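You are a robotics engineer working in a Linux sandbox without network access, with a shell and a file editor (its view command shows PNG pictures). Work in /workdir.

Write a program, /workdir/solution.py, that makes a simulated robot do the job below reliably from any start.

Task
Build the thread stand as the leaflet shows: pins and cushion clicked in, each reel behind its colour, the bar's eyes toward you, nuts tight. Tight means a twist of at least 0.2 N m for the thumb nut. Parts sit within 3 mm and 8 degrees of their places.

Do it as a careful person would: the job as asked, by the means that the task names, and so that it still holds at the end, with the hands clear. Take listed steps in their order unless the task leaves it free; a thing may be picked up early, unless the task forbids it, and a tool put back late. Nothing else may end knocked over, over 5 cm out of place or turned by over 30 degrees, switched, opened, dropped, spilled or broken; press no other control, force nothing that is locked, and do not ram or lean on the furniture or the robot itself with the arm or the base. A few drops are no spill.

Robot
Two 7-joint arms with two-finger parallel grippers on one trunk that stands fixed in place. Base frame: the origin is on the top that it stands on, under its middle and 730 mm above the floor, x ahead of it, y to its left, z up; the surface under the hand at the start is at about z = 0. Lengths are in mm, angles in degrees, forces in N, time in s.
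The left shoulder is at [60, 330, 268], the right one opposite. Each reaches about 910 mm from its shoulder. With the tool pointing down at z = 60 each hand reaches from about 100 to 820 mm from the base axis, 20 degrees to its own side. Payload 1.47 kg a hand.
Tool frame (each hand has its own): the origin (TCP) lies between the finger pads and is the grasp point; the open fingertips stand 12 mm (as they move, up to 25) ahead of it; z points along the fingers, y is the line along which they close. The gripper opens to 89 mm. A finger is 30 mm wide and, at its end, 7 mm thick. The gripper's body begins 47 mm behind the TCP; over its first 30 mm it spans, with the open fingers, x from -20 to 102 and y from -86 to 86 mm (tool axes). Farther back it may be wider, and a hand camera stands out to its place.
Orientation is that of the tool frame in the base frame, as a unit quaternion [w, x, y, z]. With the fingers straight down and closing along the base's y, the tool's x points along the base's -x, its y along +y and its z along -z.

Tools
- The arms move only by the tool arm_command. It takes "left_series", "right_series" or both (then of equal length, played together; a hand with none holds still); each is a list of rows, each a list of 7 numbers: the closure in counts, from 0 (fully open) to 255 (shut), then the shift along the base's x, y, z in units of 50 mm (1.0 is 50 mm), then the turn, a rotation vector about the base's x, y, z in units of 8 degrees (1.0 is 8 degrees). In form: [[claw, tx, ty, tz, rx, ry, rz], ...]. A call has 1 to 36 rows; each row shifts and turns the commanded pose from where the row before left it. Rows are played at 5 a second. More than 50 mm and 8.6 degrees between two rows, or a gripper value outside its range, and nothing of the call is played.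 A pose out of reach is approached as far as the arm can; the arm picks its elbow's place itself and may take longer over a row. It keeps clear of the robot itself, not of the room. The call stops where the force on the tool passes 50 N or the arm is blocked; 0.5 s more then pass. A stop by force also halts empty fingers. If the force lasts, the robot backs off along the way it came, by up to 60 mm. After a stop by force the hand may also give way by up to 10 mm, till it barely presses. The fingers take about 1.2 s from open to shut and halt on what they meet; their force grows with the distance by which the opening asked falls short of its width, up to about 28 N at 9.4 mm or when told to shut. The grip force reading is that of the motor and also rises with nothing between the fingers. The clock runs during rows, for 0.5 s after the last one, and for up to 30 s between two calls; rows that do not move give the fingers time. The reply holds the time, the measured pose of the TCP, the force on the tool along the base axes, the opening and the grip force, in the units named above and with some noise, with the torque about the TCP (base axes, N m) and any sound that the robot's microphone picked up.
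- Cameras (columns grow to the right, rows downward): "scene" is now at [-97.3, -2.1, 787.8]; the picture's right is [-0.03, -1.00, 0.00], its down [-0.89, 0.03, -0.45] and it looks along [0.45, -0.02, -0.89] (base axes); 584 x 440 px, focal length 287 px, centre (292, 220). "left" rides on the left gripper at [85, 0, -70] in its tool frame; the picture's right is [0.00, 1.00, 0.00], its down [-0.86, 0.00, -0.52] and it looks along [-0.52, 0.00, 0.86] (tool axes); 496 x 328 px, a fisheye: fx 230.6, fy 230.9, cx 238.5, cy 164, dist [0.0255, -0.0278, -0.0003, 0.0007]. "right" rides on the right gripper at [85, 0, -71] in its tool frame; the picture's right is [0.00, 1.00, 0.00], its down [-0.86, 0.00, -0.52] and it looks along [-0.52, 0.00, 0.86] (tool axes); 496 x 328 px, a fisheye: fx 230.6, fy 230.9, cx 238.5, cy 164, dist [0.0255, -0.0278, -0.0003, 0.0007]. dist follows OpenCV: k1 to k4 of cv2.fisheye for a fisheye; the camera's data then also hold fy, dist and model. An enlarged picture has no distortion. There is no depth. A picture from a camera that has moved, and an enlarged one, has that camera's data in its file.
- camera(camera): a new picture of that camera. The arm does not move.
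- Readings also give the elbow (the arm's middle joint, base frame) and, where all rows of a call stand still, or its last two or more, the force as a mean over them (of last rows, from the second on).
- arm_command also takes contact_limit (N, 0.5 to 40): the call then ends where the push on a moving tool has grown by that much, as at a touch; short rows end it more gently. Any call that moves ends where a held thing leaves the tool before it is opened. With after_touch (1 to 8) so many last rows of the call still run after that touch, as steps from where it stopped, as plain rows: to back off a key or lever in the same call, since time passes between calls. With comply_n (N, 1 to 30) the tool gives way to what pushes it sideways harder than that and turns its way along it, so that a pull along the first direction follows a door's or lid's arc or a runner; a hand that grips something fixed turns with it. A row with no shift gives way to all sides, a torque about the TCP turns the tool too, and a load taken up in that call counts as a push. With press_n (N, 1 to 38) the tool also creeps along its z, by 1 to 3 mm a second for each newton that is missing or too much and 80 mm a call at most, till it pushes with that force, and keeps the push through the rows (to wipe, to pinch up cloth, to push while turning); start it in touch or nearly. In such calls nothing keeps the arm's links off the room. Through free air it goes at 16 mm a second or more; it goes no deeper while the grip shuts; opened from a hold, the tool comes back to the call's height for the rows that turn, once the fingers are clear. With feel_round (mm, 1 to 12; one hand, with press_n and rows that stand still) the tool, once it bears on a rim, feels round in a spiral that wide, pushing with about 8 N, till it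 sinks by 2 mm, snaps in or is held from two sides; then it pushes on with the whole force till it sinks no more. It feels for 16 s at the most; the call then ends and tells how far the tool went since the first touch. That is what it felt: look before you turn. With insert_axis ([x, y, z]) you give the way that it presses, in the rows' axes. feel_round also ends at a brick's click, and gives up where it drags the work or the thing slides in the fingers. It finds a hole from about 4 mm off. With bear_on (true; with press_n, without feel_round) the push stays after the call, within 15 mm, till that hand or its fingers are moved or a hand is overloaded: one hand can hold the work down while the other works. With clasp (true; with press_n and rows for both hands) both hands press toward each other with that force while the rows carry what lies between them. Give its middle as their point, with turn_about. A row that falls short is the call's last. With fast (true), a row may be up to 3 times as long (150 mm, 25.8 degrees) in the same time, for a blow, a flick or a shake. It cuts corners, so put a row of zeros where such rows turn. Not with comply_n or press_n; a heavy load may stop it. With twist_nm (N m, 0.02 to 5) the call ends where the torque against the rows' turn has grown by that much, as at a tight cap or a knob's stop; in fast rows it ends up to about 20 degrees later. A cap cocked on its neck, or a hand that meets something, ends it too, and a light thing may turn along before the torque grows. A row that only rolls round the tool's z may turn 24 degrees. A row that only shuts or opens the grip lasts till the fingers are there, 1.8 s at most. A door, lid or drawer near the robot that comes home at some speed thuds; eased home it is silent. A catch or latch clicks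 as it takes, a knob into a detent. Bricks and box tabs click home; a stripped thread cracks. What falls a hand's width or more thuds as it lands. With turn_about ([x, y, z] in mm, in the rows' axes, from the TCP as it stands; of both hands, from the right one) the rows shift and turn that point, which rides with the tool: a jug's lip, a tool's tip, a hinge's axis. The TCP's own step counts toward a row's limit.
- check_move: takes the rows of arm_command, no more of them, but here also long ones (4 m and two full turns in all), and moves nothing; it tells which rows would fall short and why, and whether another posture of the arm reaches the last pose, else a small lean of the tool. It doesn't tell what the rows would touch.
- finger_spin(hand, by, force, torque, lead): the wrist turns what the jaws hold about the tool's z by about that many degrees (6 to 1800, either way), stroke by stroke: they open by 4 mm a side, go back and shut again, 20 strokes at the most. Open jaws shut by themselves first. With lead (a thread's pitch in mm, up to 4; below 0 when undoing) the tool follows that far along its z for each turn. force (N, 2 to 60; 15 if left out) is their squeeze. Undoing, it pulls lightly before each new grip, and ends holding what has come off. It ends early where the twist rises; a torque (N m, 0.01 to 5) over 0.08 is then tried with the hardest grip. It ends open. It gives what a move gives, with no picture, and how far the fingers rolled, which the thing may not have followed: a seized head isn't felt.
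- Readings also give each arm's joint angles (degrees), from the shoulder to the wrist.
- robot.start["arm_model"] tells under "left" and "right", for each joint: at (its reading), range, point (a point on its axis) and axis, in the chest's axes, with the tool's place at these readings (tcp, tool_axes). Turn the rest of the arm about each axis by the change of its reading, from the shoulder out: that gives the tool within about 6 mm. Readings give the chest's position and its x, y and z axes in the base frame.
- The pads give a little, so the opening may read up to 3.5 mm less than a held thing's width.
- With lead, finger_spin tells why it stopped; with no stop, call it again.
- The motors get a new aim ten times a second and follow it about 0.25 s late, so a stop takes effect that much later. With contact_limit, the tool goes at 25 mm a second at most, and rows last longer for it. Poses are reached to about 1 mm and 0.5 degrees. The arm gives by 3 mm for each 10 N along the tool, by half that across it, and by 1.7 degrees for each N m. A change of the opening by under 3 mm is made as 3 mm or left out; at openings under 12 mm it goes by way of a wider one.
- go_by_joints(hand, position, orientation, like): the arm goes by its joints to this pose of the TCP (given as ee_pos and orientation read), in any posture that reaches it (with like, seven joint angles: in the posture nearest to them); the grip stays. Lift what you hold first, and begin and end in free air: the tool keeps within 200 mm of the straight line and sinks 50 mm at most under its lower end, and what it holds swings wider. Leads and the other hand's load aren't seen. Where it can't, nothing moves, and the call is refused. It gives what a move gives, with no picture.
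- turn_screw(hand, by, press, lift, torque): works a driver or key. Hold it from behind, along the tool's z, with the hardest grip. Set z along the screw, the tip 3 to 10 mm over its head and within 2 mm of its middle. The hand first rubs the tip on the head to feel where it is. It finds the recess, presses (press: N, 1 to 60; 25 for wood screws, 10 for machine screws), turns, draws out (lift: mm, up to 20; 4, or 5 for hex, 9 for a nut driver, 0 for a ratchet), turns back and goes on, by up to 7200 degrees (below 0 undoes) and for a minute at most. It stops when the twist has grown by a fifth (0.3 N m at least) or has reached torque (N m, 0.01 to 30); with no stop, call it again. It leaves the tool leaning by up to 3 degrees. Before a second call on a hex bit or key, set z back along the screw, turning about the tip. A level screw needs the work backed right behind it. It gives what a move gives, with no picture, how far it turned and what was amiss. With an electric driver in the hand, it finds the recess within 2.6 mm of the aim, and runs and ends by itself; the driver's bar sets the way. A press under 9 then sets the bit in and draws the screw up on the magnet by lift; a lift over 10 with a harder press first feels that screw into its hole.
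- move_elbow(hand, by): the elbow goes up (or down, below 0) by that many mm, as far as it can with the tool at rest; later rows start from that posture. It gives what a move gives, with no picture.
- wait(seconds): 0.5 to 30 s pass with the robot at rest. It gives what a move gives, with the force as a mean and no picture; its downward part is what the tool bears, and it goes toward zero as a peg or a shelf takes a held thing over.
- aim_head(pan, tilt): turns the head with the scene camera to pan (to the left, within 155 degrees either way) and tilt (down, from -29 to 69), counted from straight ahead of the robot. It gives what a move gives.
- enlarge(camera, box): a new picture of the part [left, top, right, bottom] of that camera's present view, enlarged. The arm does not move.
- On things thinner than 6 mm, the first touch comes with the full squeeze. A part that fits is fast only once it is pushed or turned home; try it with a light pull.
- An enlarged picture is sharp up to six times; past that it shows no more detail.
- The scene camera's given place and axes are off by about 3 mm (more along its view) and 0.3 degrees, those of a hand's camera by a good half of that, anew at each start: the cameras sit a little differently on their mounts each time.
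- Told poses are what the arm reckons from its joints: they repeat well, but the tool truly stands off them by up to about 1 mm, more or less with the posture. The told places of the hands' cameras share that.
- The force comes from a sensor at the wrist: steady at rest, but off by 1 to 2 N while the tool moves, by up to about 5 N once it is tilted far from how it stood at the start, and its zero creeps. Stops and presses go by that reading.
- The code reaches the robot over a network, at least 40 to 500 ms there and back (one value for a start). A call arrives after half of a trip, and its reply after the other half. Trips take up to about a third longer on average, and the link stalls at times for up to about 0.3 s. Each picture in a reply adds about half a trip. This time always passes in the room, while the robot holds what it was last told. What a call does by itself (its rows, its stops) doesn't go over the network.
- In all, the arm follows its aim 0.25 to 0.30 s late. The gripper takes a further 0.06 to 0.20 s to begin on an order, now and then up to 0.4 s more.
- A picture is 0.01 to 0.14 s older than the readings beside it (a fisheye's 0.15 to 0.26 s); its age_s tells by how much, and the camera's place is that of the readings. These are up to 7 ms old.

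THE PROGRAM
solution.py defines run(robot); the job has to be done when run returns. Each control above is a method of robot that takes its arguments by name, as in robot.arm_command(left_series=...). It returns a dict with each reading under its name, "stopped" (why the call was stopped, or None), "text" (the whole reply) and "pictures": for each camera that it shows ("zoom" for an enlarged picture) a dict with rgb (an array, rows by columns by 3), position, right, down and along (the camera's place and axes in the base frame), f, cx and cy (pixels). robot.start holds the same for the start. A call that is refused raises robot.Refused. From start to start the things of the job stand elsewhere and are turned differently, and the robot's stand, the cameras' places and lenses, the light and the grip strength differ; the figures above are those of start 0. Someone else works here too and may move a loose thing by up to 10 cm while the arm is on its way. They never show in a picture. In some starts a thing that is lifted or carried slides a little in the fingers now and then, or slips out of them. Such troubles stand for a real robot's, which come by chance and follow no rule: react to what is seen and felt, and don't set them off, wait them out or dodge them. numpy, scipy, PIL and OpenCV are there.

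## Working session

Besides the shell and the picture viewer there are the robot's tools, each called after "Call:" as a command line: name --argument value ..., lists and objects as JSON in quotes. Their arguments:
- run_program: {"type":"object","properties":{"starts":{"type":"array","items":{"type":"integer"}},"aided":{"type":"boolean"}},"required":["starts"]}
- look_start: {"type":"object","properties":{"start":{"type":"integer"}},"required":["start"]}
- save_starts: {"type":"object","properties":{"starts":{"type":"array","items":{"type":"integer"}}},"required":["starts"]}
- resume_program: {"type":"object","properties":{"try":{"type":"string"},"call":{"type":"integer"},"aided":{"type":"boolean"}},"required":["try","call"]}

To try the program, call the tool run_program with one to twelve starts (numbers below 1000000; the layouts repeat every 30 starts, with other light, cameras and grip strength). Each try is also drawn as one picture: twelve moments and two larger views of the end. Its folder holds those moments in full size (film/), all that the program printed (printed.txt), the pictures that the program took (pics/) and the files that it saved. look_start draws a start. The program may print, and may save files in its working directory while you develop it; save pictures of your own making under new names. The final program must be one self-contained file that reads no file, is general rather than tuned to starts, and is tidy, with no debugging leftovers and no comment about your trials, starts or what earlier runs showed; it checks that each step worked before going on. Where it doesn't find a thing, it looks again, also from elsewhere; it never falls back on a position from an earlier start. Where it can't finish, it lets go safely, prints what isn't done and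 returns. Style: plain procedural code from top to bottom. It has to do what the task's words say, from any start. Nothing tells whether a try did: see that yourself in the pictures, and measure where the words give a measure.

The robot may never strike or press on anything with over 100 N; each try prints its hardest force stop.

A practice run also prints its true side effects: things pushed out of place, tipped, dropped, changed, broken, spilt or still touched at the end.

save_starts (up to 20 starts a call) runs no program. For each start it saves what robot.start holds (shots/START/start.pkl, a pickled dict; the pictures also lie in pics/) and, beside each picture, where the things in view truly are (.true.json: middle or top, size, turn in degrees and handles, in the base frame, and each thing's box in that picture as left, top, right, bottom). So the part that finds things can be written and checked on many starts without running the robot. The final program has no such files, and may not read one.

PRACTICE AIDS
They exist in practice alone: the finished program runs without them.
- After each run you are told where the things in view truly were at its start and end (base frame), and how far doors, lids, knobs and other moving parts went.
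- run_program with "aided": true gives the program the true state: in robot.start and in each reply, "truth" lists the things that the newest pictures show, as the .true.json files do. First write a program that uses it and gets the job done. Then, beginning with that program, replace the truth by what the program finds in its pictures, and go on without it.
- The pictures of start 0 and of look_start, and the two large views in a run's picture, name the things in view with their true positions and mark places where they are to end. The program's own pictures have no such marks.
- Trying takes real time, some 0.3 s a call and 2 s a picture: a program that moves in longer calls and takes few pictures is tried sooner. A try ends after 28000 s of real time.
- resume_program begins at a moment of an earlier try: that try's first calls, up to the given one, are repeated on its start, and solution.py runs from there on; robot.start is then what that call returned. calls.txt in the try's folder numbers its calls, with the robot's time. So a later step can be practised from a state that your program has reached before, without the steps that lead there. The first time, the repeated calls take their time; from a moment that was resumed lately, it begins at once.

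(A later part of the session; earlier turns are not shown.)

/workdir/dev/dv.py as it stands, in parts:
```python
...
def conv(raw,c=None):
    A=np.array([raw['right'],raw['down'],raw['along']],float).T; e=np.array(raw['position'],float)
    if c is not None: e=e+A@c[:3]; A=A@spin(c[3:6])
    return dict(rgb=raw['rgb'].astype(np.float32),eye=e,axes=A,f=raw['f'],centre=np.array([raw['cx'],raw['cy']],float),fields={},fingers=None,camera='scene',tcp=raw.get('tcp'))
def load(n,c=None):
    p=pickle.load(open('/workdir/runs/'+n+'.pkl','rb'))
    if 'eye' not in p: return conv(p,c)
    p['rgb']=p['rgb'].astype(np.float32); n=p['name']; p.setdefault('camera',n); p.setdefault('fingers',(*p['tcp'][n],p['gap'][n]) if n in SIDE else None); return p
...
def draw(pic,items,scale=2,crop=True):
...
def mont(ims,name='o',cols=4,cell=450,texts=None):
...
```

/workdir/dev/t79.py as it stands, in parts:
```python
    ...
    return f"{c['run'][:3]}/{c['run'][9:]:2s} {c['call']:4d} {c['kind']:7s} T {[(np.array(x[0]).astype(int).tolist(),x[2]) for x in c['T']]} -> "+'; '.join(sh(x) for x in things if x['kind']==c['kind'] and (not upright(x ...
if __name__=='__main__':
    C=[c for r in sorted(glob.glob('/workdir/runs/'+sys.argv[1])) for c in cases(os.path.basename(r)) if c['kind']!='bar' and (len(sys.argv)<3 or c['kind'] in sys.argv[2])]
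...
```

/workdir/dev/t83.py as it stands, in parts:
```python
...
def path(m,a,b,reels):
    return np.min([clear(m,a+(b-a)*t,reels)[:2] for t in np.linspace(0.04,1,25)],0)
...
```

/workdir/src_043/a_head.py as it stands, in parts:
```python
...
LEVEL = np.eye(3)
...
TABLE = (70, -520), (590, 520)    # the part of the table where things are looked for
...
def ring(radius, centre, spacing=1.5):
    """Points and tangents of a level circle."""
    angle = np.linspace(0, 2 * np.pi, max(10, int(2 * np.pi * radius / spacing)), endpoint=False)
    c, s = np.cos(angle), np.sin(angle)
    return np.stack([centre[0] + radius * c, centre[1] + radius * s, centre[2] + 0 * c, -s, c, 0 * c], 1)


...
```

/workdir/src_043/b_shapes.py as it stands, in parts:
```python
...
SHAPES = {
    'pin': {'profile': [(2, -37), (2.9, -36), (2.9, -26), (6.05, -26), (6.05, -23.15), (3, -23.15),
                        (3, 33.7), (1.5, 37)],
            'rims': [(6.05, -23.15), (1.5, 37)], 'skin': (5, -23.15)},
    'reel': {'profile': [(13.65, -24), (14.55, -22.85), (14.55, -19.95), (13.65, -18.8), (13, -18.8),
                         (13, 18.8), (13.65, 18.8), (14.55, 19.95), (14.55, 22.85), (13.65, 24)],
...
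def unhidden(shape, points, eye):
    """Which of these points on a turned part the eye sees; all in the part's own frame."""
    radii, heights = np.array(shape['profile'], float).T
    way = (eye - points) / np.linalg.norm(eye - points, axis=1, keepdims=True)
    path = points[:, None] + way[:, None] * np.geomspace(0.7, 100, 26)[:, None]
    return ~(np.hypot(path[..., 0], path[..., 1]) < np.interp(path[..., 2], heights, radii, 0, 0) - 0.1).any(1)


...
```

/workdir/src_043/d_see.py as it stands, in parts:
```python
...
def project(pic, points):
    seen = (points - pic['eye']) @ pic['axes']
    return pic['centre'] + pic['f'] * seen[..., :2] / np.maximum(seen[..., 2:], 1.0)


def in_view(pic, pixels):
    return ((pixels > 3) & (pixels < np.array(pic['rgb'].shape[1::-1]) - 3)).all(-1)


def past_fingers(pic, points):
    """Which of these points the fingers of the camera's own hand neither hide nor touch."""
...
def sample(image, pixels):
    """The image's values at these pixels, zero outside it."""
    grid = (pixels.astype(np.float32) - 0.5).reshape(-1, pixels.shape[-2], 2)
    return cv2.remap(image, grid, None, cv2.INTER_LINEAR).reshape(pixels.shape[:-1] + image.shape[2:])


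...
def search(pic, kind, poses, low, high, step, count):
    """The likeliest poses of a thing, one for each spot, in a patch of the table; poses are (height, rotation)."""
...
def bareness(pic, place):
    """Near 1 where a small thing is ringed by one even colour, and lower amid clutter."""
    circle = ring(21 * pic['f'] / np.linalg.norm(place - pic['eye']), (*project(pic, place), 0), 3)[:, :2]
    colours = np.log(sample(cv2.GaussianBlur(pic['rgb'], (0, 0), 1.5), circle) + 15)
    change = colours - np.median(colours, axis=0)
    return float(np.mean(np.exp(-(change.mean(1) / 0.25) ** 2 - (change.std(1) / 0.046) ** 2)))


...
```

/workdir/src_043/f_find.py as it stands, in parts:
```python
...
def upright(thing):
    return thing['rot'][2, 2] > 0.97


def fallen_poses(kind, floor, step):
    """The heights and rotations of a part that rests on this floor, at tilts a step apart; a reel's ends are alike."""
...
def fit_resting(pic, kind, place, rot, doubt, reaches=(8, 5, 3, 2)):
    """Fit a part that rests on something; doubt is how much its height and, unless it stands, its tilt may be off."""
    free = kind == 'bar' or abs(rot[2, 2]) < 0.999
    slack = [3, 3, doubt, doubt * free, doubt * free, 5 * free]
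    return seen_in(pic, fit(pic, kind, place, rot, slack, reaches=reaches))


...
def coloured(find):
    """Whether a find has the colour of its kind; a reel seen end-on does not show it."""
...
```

View /workdir/pics/o.png

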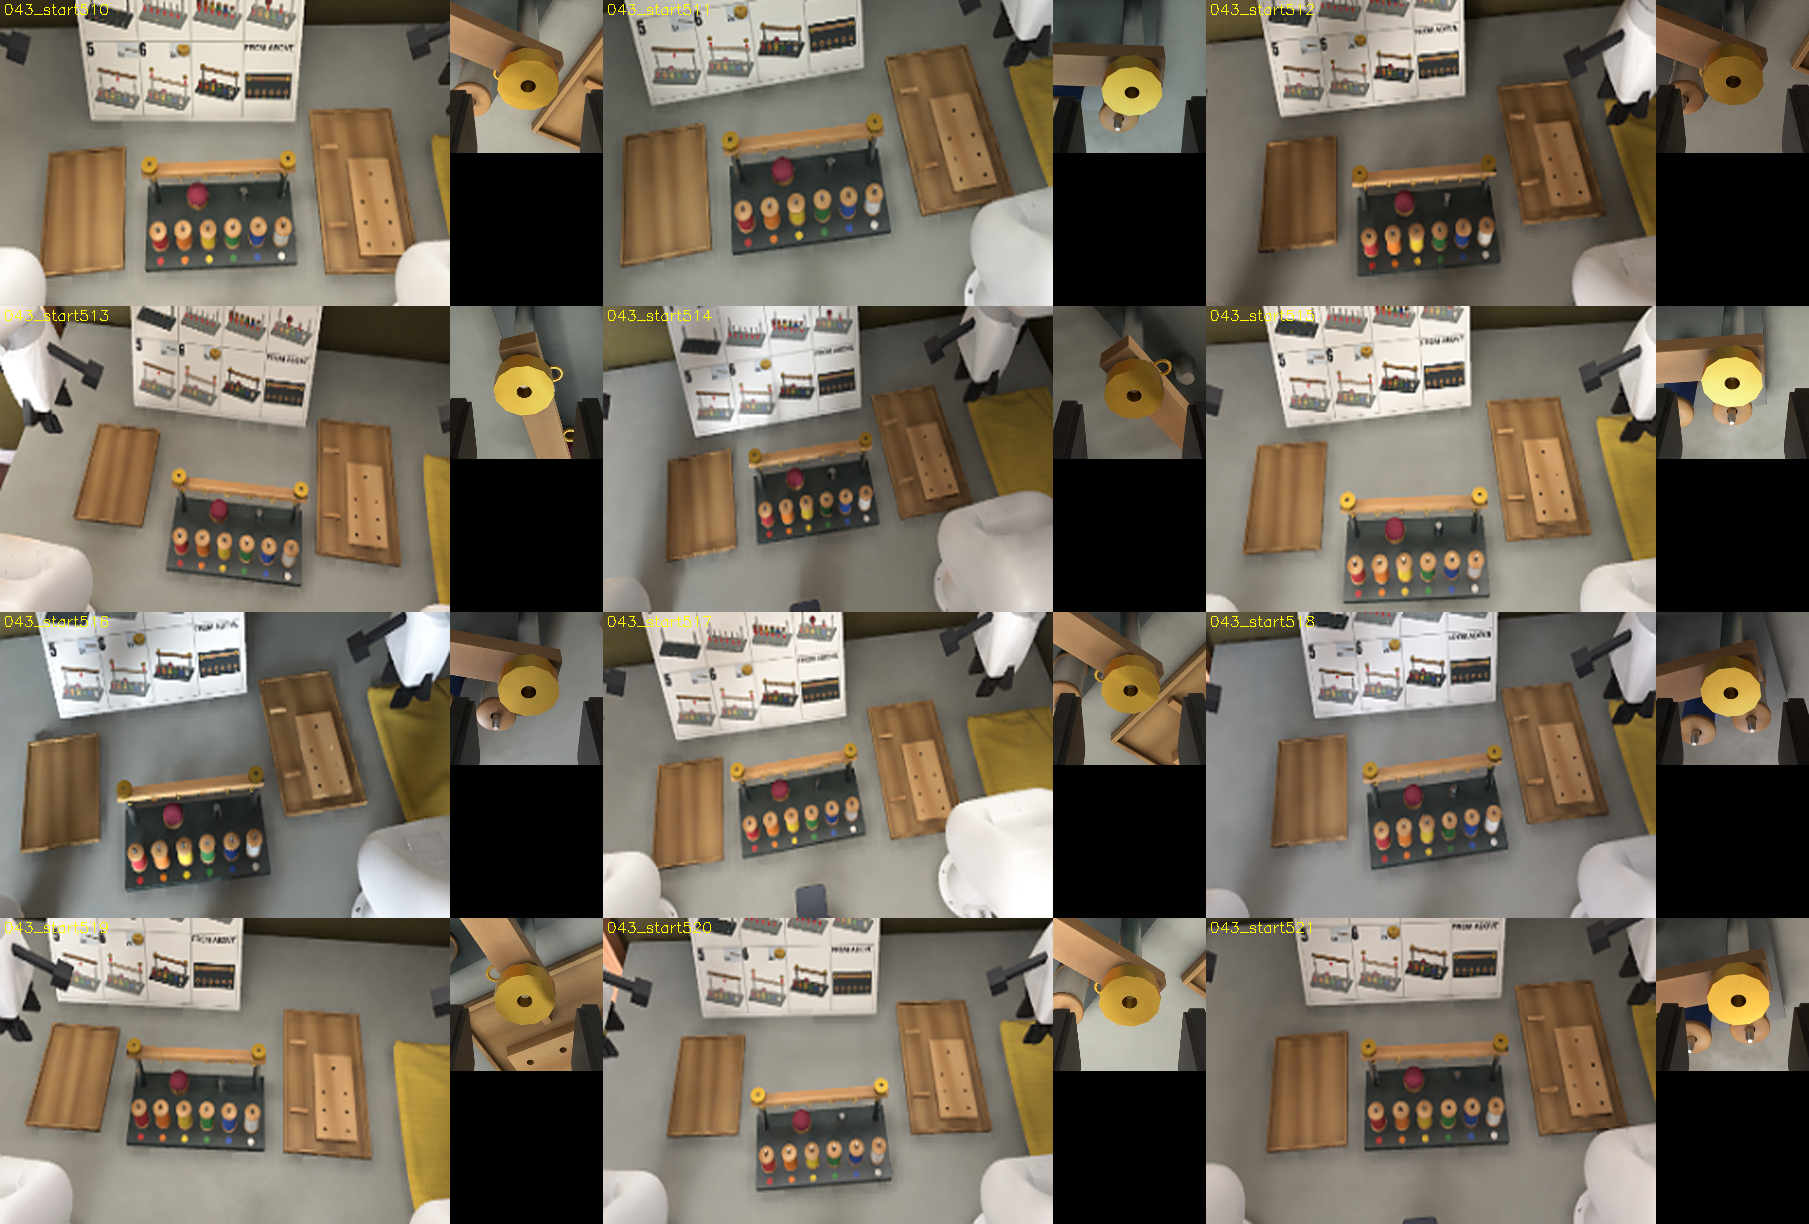

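```bash
cd /workdir; python - <<'E'
import glob,os
for d in sorted(glob.glob('runs/043_start*')):
    C=[l.split() for l in open(d+'/calls.txt')]
    run=0; out=[]
    for c in C+[['0','0','s','x']]:
        if c[-1]=='enlarge': run+=1
        else:
            if run>=10: out.append((int(c[0])-run,run))
            run=0
    print(d[-3:],len(C),'surveys at',out, 'pics',len(glob.glob(d+'/pics/*.png')))
E
ls runs/043_start512/pics | head -8; ls runs/043_start512/pics | tail -4; sed -n 100,104p runs/043_start512/calls.txt; cat runs/043_start512/pics/$(ls runs/043_start512/pics | grep json | sed -n 60p) | head -c 600
```

```text
510 557 surveys at [(73, 18), (274, 16), (476, 16)] pics 143
511 477 surveys at [(72, 18)] pics 107
512 679 surveys at [(58, 18), (328, 15), (351, 15), (377, 15), (400, 30), (445, 15), (468, 15), (588, 15), (614, 15), (639, 15)] pics 260
513 478 surveys at [(61, 18), (340, 15)] pics 115
514 479 surveys at [(60, 18), (333, 15)] pics 120
515 468 surveys at [(57, 18), (230, 15)] pics 115
516 445 surveys at [(58, 18)] pics 99
517 513 surveys at [(73, 18), (99, 15), (220, 15), (384, 15)] pics 149
518 490 surveys at [(56, 18), (132, 16)] pics 117
519 454 surveys at [(60, 18)] pics 99
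520 538 surveys at [(57, 18), (234, 15), (459, 16)] pics 143
521 642 surveys at [(58, 18), (218, 16), (242, 15), (314, 15), (341, 15), (539, 16)] pics 193
000_left.json
000_left.png
000_right.json
000_right.png
000_scene.json
000_scene.png
007_zoom.json
007_zoom.png
726_zoom.json
726_zoom.png
736_zoom.json
736_zoom.png
100 213.2 s enlarge
101 215.0 s arm_command
102 216.2 s arm_command
103 217.5 s arm_command
104 221.3 s arm_command
{"position": [204.6, -12.1, 180.4], "right": [-0.8636, 0.5043, 0.0012], "down": [0.4311, 0.737, 0.5205], "along": [0.2616, 0.45, -0.8538], "f": 920.2, "cx": 245.7, "cy": 213.5, "age_s": 0.214}
```

```bash
cd /workdir; cat > dev/pre.py <<'E'
import sys,glob,json,cv2,numpy as np
exec(open('/workdir/dev/dv.py').read())
ims=[];tx=[]
for d in sys.argv[2:]:
    F=sorted(glob.glob(f'/workdir/runs/{d}/pics/*_zoom.png')); J=[json.load(open(f[:-3]+'json')) for f in F]
    C=[int(l.split()[0]) for l in open(f'/workdir/runs/{d}/calls.txt') if 'enlarge' in l]
    sc=[j['position'][2]>600 for j in J]
    starts=[i for i in range(1,len(F)-14) if not sc[i-1] and C[i+12]-C[i]==12 and sc[i]]
    starts=[i for i in range(1,len(F)-14) if C[i+13]-C[i]==13 and C[i]-C[i-1]>1][1:]
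    for i in starts:
        for k in range(int(sys.argv[1]),0,-1):
            ims.append(cv2.imread(F[i-k])); tx.append(f"{d[-3:]} c{C[i-k]} (S{C[i]}) {np.round(J[i-k]['position']).astype(int).tolist()}")
mont(ims,cols=6,cell=310,texts=tx)
E
python dev/pre.py 2 043_start510 043_start513 043_start514 043_start515 043_start517 043_start518 043_start520
```

```text
(no output)
```

View /workdir/pics/o.png

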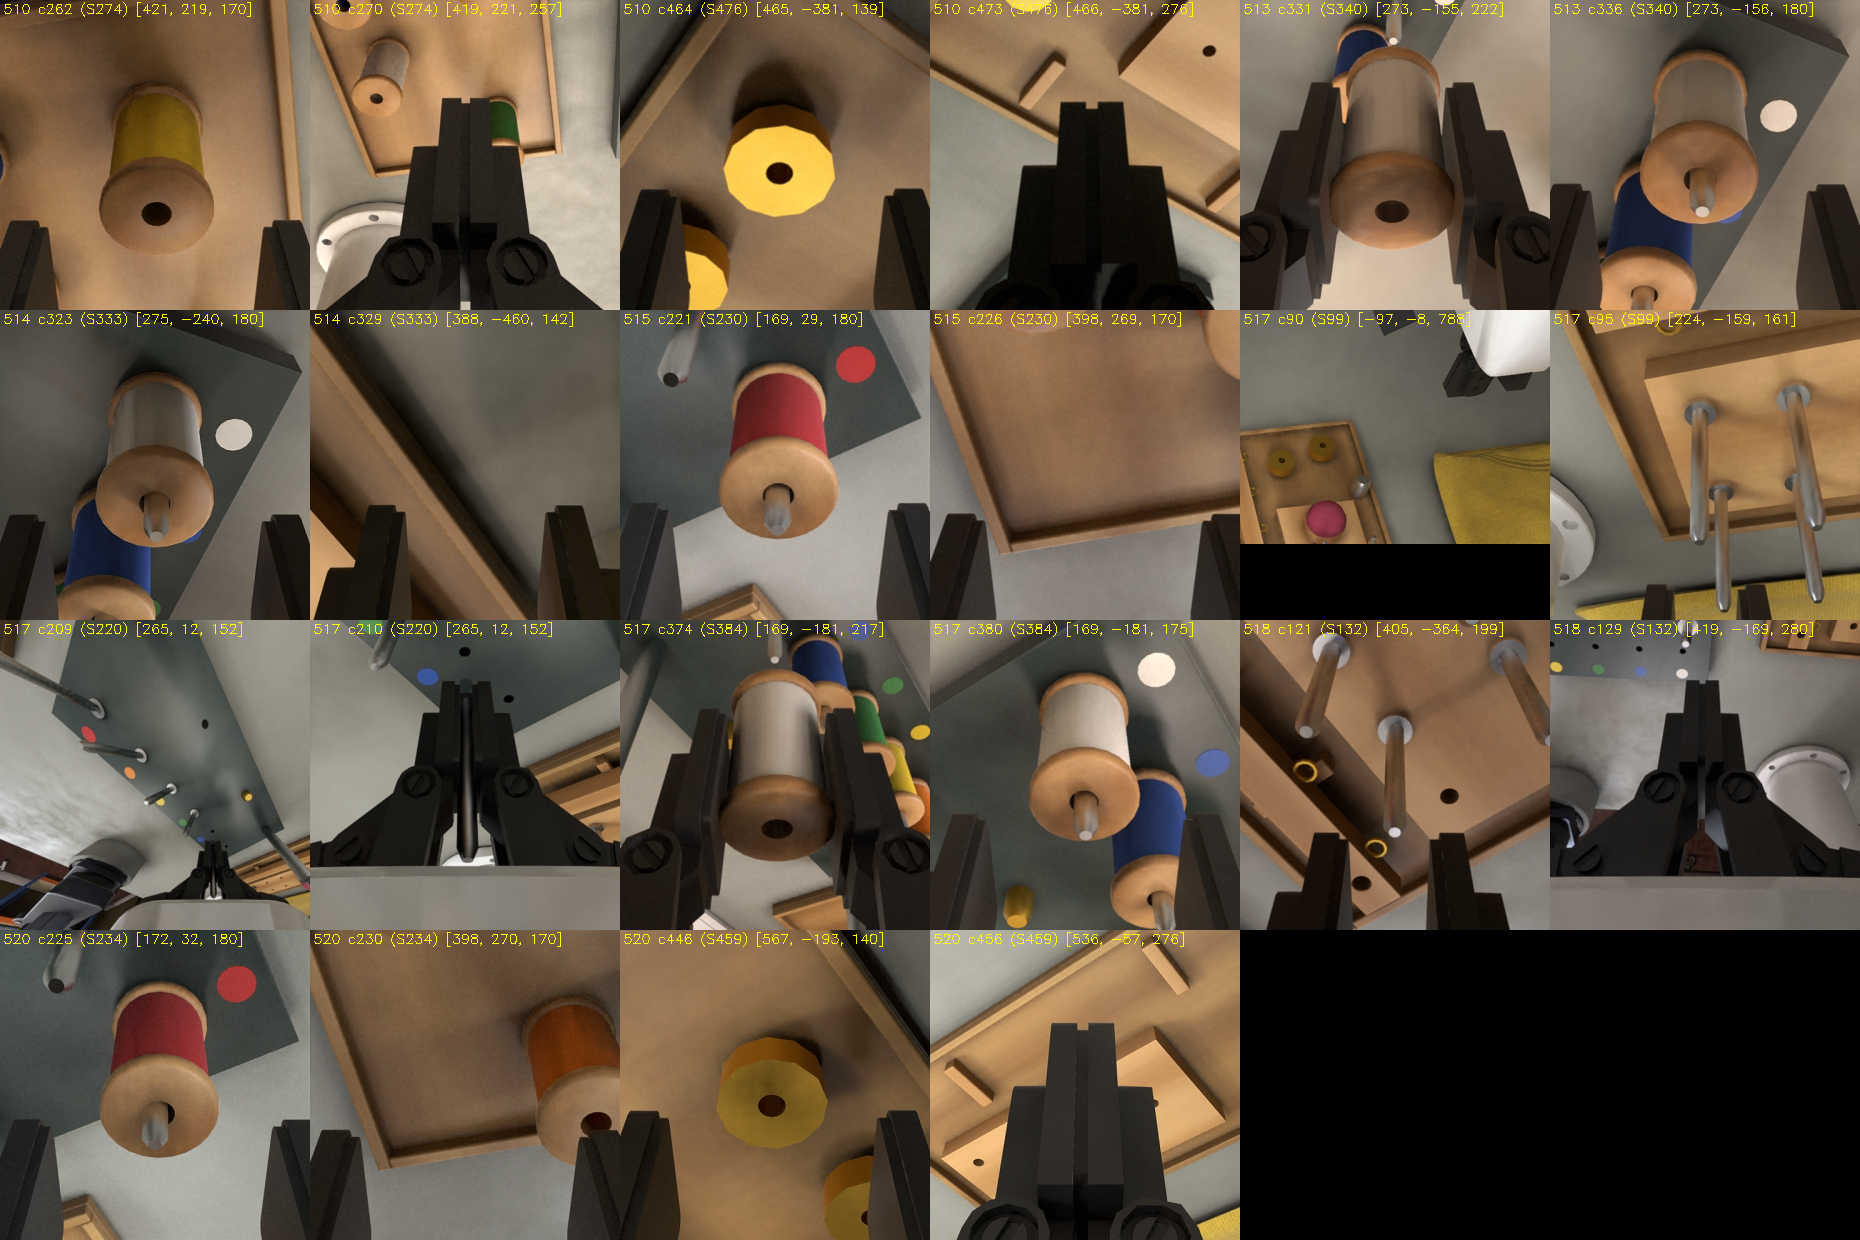

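```bash
cd /workdir; python dev/pre.py 2 043_start512 043_start521
```

```text
(no output)
```

View /workdir/pics/o.png

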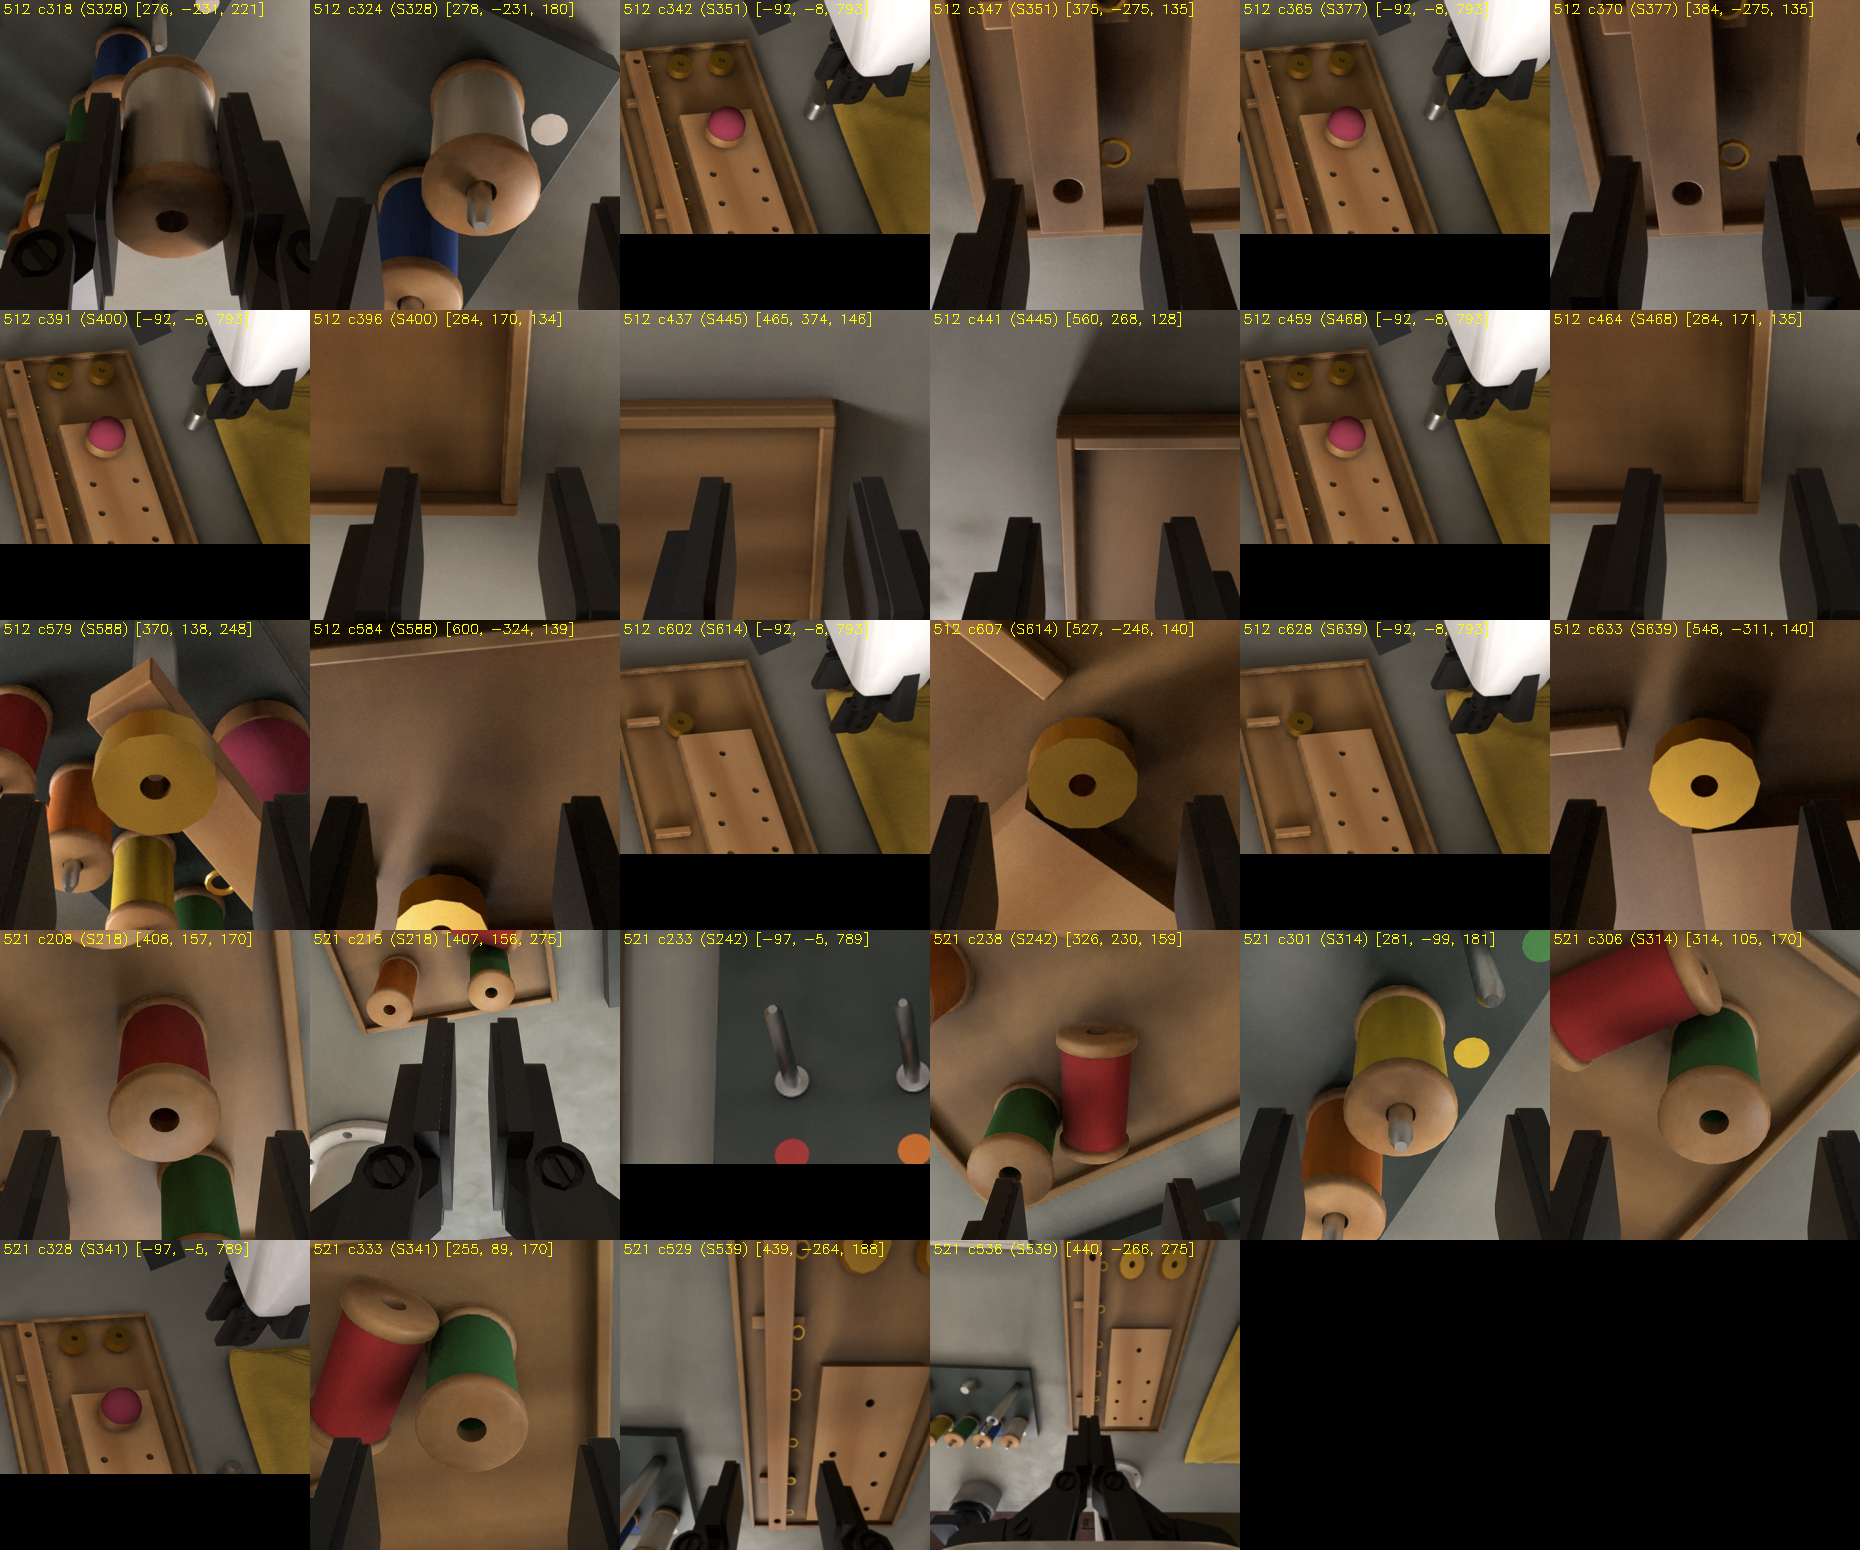

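```bash
cd /workdir; cat > dev/t75.py <<'E'
exec(open('/workdir/dev/dv.py').read())
import json
def pics_of(d):
    F=sorted(glob.glob(f'/workdir/runs/{d}/pics/*_zoom.png')); C=[int(l.split()[0]) for l in open(f'/workdir/runs/{d}/calls.txt') if 'enlarge' in l]
    def get(c):
        f=F[C.index(c)]; j=json.load(open(f[:-3]+'json')); j['rgb']=cv2.imread(f)[:,:,::-1]; return conv(j)
    return get
if __name__=='__main__':
    get=pics_of('043_start512'); T=np.array([446,-450,11.]); ims=[];tx=[]
    for s in (328,468):
        for c in range(s+3,s+15):
            p=get(c); u=project(p,T)
            if not in_view(p,u): continue
            G=search(p,'thimble',[(13,LEVEL)],*TABLE,2,5)
            for g in G:
                f=fit_resting(p,'thimble',*g,0,(4,3,2)); print(c,f['place'],round(f['score'],2),'bare',round(bareness(p,f['place']),2),coloured(f),f['tint'])
            f=fit_resting(p,'thimble',T,LEVEL,0,(8,5,3,2)); print(c,'  at truth',f['place'],round(f['score'],2),'bare',round(bareness(p,f['place']),2),coloured(f),f['tint'])
            ims+=[p['rgb'][:,:,::-1].astype(np.uint8),draw(p,[f],4)]; tx+=[str(c),'']
    mont(ims,cols=4,cell=450,texts=tx)
E
python dev/t75.py
```

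```text
332 [ 518.86 -366.53   13.  ] 0.34 bare 0.15 False [0.34 1.11]
332 [ 372.69 -507.13   13.  ] 0.36 bare 0.57 True [0.11 0.17]
332 [ 532.35 -362.32   13.  ] 0.28 bare 0.07 False [0.31 1.12]
332 [ 520.87 -318.33   13.  ] 0.3 bare 0.1 False [0.31 1.1 ]
332 [ 287.24 -507.28   13.  ] 0.29 bare 0.53 True [0.08 0.16]
332   at truth [ 448.02 -449.56   11.  ] 0.29 bare 0.5 True [0.07 0.18]
342 [ 523.36 -312.07   13.  ] 0.26 bare 0.73 False [0.31 1.17]
342 [ 519.5  -365.07   13.  ] 0.28 bare 0.6 False [0.32 1.16]
342 [ 455.99 -248.61   13.  ] 0.28 bare 0.36 False [0.31 0.57]
342 [ 532.07 -324.38   13.  ] 0.22 bare 0.14 False [0.3  1.15]
342 [ 519.83 -492.46   13.  ] 0.36 bare 0.3 True [0.04 0.09]
342   at truth [ 448.41 -448.48   11.  ] 0.44 bare 0.57 True [0.1 0.2]
472 [ 269.12 -507.33   13.  ] 0.32 bare 0.43 True [0.11 0.18]
472 [ 449.98 -447.57   13.  ] 0.31 bare 0.49 True [0.07 0.13]
472 [ 392.11 -506.58   13.  ] 0.29 bare 0.21 True [0.09 0.15]
472 [ 520.65 -318.3    13.  ] 0.32 bare 0.09 False [0.33 1.14]
472 [ 521.2  -358.55   13.  ] 0.29 bare 0.06 False [0.34 1.18]
472   at truth [ 448.02 -449.87   11.  ] 0.28 bare 0.41 True [0.08 0.13]
482 [ 520.03 -317.71   13.  ] 0.26 bare 0.65 False [0.32 1.19]
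482 [ 519.41 -364.99   13.  ] 0.26 bare 0.6 False [0.31 1.16]
482 [ 523.13 -358.67   13.  ] 0.26 bare 0.42 False [0.33 1.2 ]
482 [ 455.86 -248.88   13.  ] 0.29 bare 0.37 False [0.3  0.56]
482 [ 446.74 -446.98   13.  ] 0.48 bare 0.59 True [0.09 0.18]
482   at truth [ 448.06 -448.11   11.  ] 0.49 bare 0.59 True [0.09 0.18]
```

View /workdir/pics/o.png

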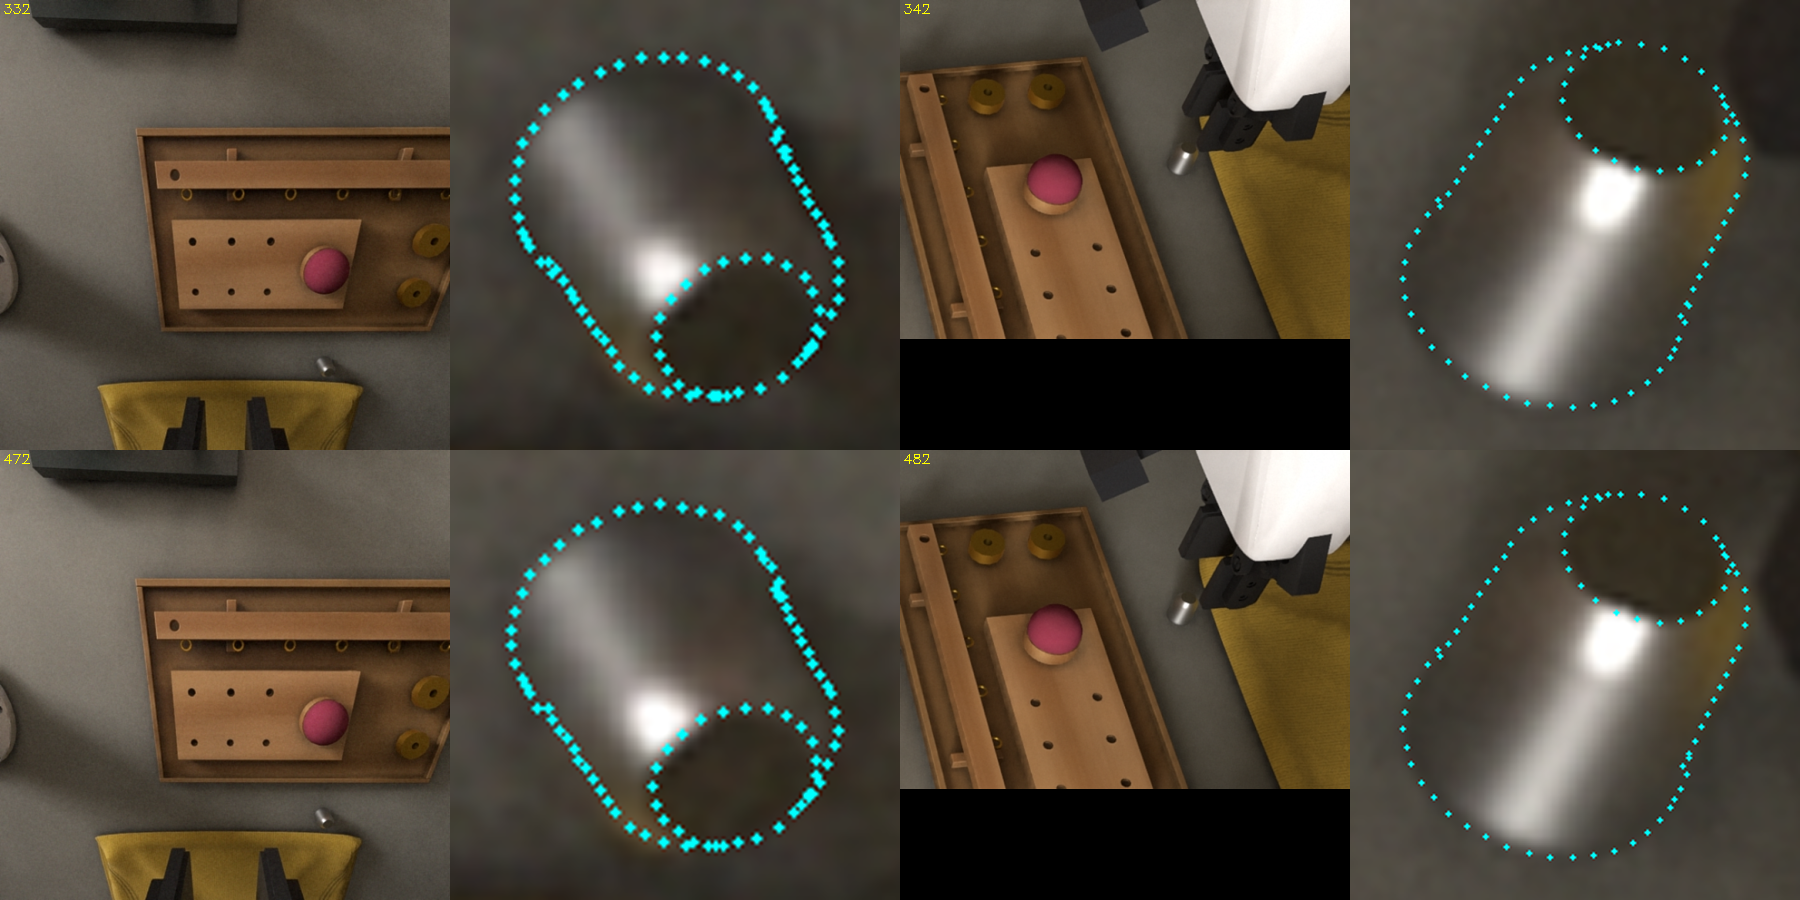

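```bash
cd /workdir; ls shots | tr '\n' ' '; ls shots/0 shots/0/pics; python - <<'E'
import glob,json
T={}
for d in glob.glob('/workdir/shots/*'):
    for f in glob.glob(d+'/**/*scene*.true.json',recursive=True):
        j=json.load(open(f)); j=j['things'] if isinstance(j,dict) else j
        for t in j:
            if t['name']=='thimble': T.setdefault(int(d.split('/')[-1])%30,t['centre'])
print(sorted(T.items()))
json.dump(T,open('/workdir/dev/thim.json','w'))
E
for d in runs/02[0-9]_* runs/03[0-9]_*; do ls $d/pics | grep -c zoom.png; done | tr '\n' ' '
```

```text
0 1 10 11 12 13 14 15 16 17 18 19 2 20 21 22 23 24 247 25 253 26 27 28 29 3 300 307 314 315 320 330 337 343 344 345 350 360 367 373 374 375 380 4 403 5 6 7 8 9 shots/0:
pics
start.pkl

shots/0/pics:
000_left.json
000_left.png
000_left.true.json
000_right.json
000_right.png
000_right.true.json
000_scene.json
000_scene.png
000_scene.true.json
[(0, [316.0, -376.0, 11.0]), (1, [429.0, -441.0, 11.0]), (2, [446.0, -450.0, 11.0]), (3, [383.0, -320.0, 11.0]), (4, [316.0, -418.0, 11.0]), (5, [328.0, -397.0, 11.0]), (6, [485.0, -397.0, 11.0]), (7, [364.0, -340.0, 17.0]), (8, [472.0, -447.0, 11.0]), (9, [423.0, -296.0, 11.0]), (10, [317.0, -394.0, 11.0]), (11, [304.0, -438.0, 11.0]), (12, [450.0, -280.0, 9.0]), (13, [435.0, -402.0, 11.0]), (14, [337.0, -405.0, 11.0]), (15, [324.0, -401.0, 11.0]), (16, [392.0, -391.0, 11.0]), (17, [475.0, -188.0, 17.0]), (18, [415.0, -368.0, 11.0]), (19, [339.0, -438.0, 9.0]), (20, [285.0, -396.0, 11.0]), (21, [371.0, -448.0, 11.0]), (22, [390.0, -388.0, 11.0]), (23, [271.0, -451.0, 11.0]), (24, [364.0, -432.0, 9.0]), (25, [369.0, -392.0, 11.0]), (26, [433.0, -377.0, 11.0]), (27, [426.0, -439.0, 11.0]), (28, [375.0, -291.0, 11.0]), (29, [409.0, -418.0, 11.0])]
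141 207 254 205 102 248 177 21 16 20 20 20 20 20 20 20 20 208 165 203 279 240 175 214 146 179 189 185 40 383 378 195 400 333 330 0 0 395 943 769 832 111 132 99 115 287 101 129 114 35 9 72 92 179 128 168 346 312 151 151 102 119 113 96 123 151 137 116 127 120 107 99 113 133 487 119 117 96 25 591 494 593 446 640 470 683 0 468 475 410 0 
```

```bash
cd /workdir; cat > dev/t76.py <<'E'
exec(open('/workdir/dev/dv.py').read())
import json,os
from multiprocessing import Pool
TH={int(k):np.array(v) for k,v in json.load(open('/workdir/dev/thim.json')).items()}
def surveys(d):
    F=sorted(glob.glob(f'{d}/pics/*_zoom.png')); J=[json.load(open(f[:-3]+'json')) for f in F]; sc=''.join('s' if j['position'][2]>600 else 'h' for j in J)
    I=[i for i in range(len(F)) if sc[i-3:i+12]=='sss'+'hh'+'s'*10]
    def get(k):
        if os.path.exists(f'{d}/p{k:03d}.pkl') and len(glob.glob(d+'/p*.pkl'))==len(F): return load(d.split('/')[-1]+f'/p{k:03d}')
        j=dict(J[k],rgb=cv2.imread(F[k])[:,:,::-1]); return conv(j)
    return I,get
def jobs():
    out=[]
    for d in sorted(glob.glob('/workdir/runs/0[2-4]*')):
        if d.split('/')[-1][:3] in ('031','032','033','038','041','042'): continue
        I,_=surveys(d)
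        if I: out.append((d,0))
        if d.endswith('043_start512'): out+=[(d,k) for k in (1,2,3,6,7)]
        if d[-12:] in('043_start513','043_start514'): out.append((d,1))
        if d[-12:] in('043_start517',): out.append((d,3))
    return out
if __name__=='__main__':
    J=jobs(); print(len(J),[(d[-12:].split('/')[-1],k) for d,k in J])
E
python dev/t76.py
```

```text
86 [('023_start12', 0), ('023_start14', 0), ('023_start16', 0), ('023_start17', 0), ('023_start19', 0), ('023_start24', 0), ('023_start28', 0), ('023_start7', 0), ('024_start12', 0), ('024_start19', 0), ('024_start24', 0), ('025_start24', 0), ('026_start1', 0), ('026_start13', 0), ('026_start2', 0), ('026_start3', 0), ('026_start5', 0), ('026_start9', 0), ('029_start14', 0), ('029_start17', 0), ('029_start19', 0), ('029_start7', 0), ('030_start33', 0), ('030_start37', 0), ('030_start44', 0), ('030_start47', 0), ('030_start49', 0), ('030_start58', 0), ('030_start72', 0), ('030_start84', 0), ('034_start16', 0), ('034_start18', 0), ('034_start35', 0), ('034_start5', 0), ('035_start1', 0), ('035_start46', 0), ('035_start48', 0), ('035_start5', 0), ('036_start100', 0), ('036_start101', 0), ('036_start102', 0), ('036_start103', 0), ('036_start104', 0), ('036_start105', 0), ('037_start226', 0), ('037_start227', 0), ('037_start228', 0), ('037_start229', 0), ('037_start230', 0), ('037_start231', 0), ('037_start232', 0), ('037_start233', 0), ('037_start234', 0), ('037_start235', 0), ('037_start236', 0), ('037_start237', 0), ('039_start240', 0), ('039_start241', 0), ('039_start242', 0), ('039_start243', 0), ('039_start244', 0), ('039_start245', 0), ('039_start246', 0), ('039_start248', 0), ('039_start249', 0), ('039_start252', 0), ('043_start510', 0), ('043_start511', 0), ('043_start512', 0), ('043_start512', 1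), ('043_start512', 2), ('043_start512', 3), ('043_start512', 6), ('043_start512', 7), ('043_start513', 0), ('043_start513', 1), ('043_start514', 0), ('043_start514', 1), ('043_start515', 0), ('043_start516', 0), ('043_start517', 0), ('043_start517', 3), ('043_start518', 0), ('043_start519', 0), ('043_start520', 0), ('043_start521', 0)]
```

```bash
cd /workdir; cat > dev/t77.py <<'E'
__name0=__name__; __name__='x'; exec(open('/workdir/dev/t76.py').read()); __name__=__name0
def feats(p,f,pics):
    pts=np.vstack([ring(r*k,(0,0,z),1)[:,:3] for r,z in ((9,-9),(9,-5),(8.6,-1),(8.4,3),(8,7),(6,10)) for k in (1,)])
    pts=pts[unhidden(SHAPES['thimble'],pts*[1.05,1.05,1],(p['eye']-f['place'])@f['rot'])]
    col=np.log(sample(p['rgb'],project(p,f['place']+pts@f['rot'].T))+15) if len(pts) else np.zeros((1,3))
    circle=ring(21*p['f']/np.linalg.norm(f['place']-p['eye']),(*project(p,f['place']),0),3)[:,:2]
    R=np.median(np.log(sample(p['rgb'],circle)+15),axis=0)
    d=col-R
    other=[]
    for q in pics:
        if np.linalg.norm(q['eye']-p['eye'])>50 and in_view(q,project(q,f['place'])) and past_fingers(q,f['place'][None])[0]:
            other.append(fit_resting(q,'thimble',f['place'],f['rot'],1,(6,4,3,2))['score'])
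    return dict(place=f['place'],up=upright(f),score=f['score'],bare=bareness(p,f['place']),tint=f['tint'],col=coloured(f),
        glint=float(np.percentile(d.min(1),97)),dark=float(np.percentile(d.mean(1),10)),spread=float(d.mean(1).std()),ring=np.array([R[0]-R[1],(R[0]+R[1])/2-R[2]]),other=max(other,default=None),scene=p['eye'][2]>600,
        white=float(np.percentile(col.min(1),97)))
def one(j):
    d,k=j; I,get=surveys(d); pics=[get(i) for i in range(I[k],I[k]+12)]; T=TH[int(d.split('start')[1])%30]; out=[]
    for p in pics:
        for poses,n in (([(13,LEVEL)],9),(fallen_poses('thimble',2,90),5)):
            for r,g in enumerate(search(p,'thimble',poses,*TABLE,2,n)):
                f=fit_resting(p,'thimble',*g,0,(4,3,2)); true=np.linalg.norm((f['place']-T)[:2])<12
                if (f['score']>0.22 and coloured(f)) or true: out.append(dict(feats(p,f,pics),true=true,rank=r,set=n))
    return (d.split('/')[-1],k),out
if __name__=='__main__':
    J=[j for j in jobs() if j[0].split('/')[-1]>'030' or int(j[0].split('start')[1]) in (12,19,24,17)]
    J=[j for j in J if j[0].split('/')[-1][:3] not in ('034','024','025')]
    print(len(J))
    with Pool(2) as P: R=dict(P.map(one,J,1))
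    pickle.dump(R,open('/workdir/dev/thim.pkl','wb'))
E
export OMP_NUM_THREADS=1 OPENBLAS_NUM_THREADS=1; time timeout 570 python dev/t77.py
```

```text
66
real	9m30.008s
user	0m0.995s
sys	0m0.191s
```

```bash
cd /workdir; pkill -f t77.py; mkdir -p dev/th; python - <<'E'
s=open('dev/t77.py').read()
s=s.replace("    return (d.split('/')[-1],k),out","    pickle.dump(out,open(f\"/workdir/dev/th/{d.split('/')[-1]}_{k}.pkl\",'wb')); print(d[-12:],k,len(out),round(time.time()-t0),flush=True)")
s=s.replace("    d,k=j; I,get","    t0=time.time(); cv2.setNumThreads(1); d,k=j; I,get")
s=s.replace("R=dict(P.map(one,J,1))","P.map(one,J,1)").replace("    pickle.dump(R,open('/workdir/dev/thim.pkl','wb'))\n","")
s=s.replace("    print(len(J))","    J=sorted(J,key=lambda j:(j[0].split('/')[-1][:3]!='043' and int(j[0].split('start')[1])%30 not in (12,19,24,17)))\n    print(len(J))")
open('dev/t77.py','w').write(s)
E
export OMP_NUM_THREADS=1 OPENBLAS_NUM_THREADS=1; nohup python dev/t77.py > dev/t77.log 2>&1 &
sleep 100; cat /workdir/dev/t77.log
```

```text
66
/023_start17 0 89 49
/023_start12 0 103 58
```

```bash
sleep 560; cat /workdir/dev/t77.log | wc -l
```

```text
23
```

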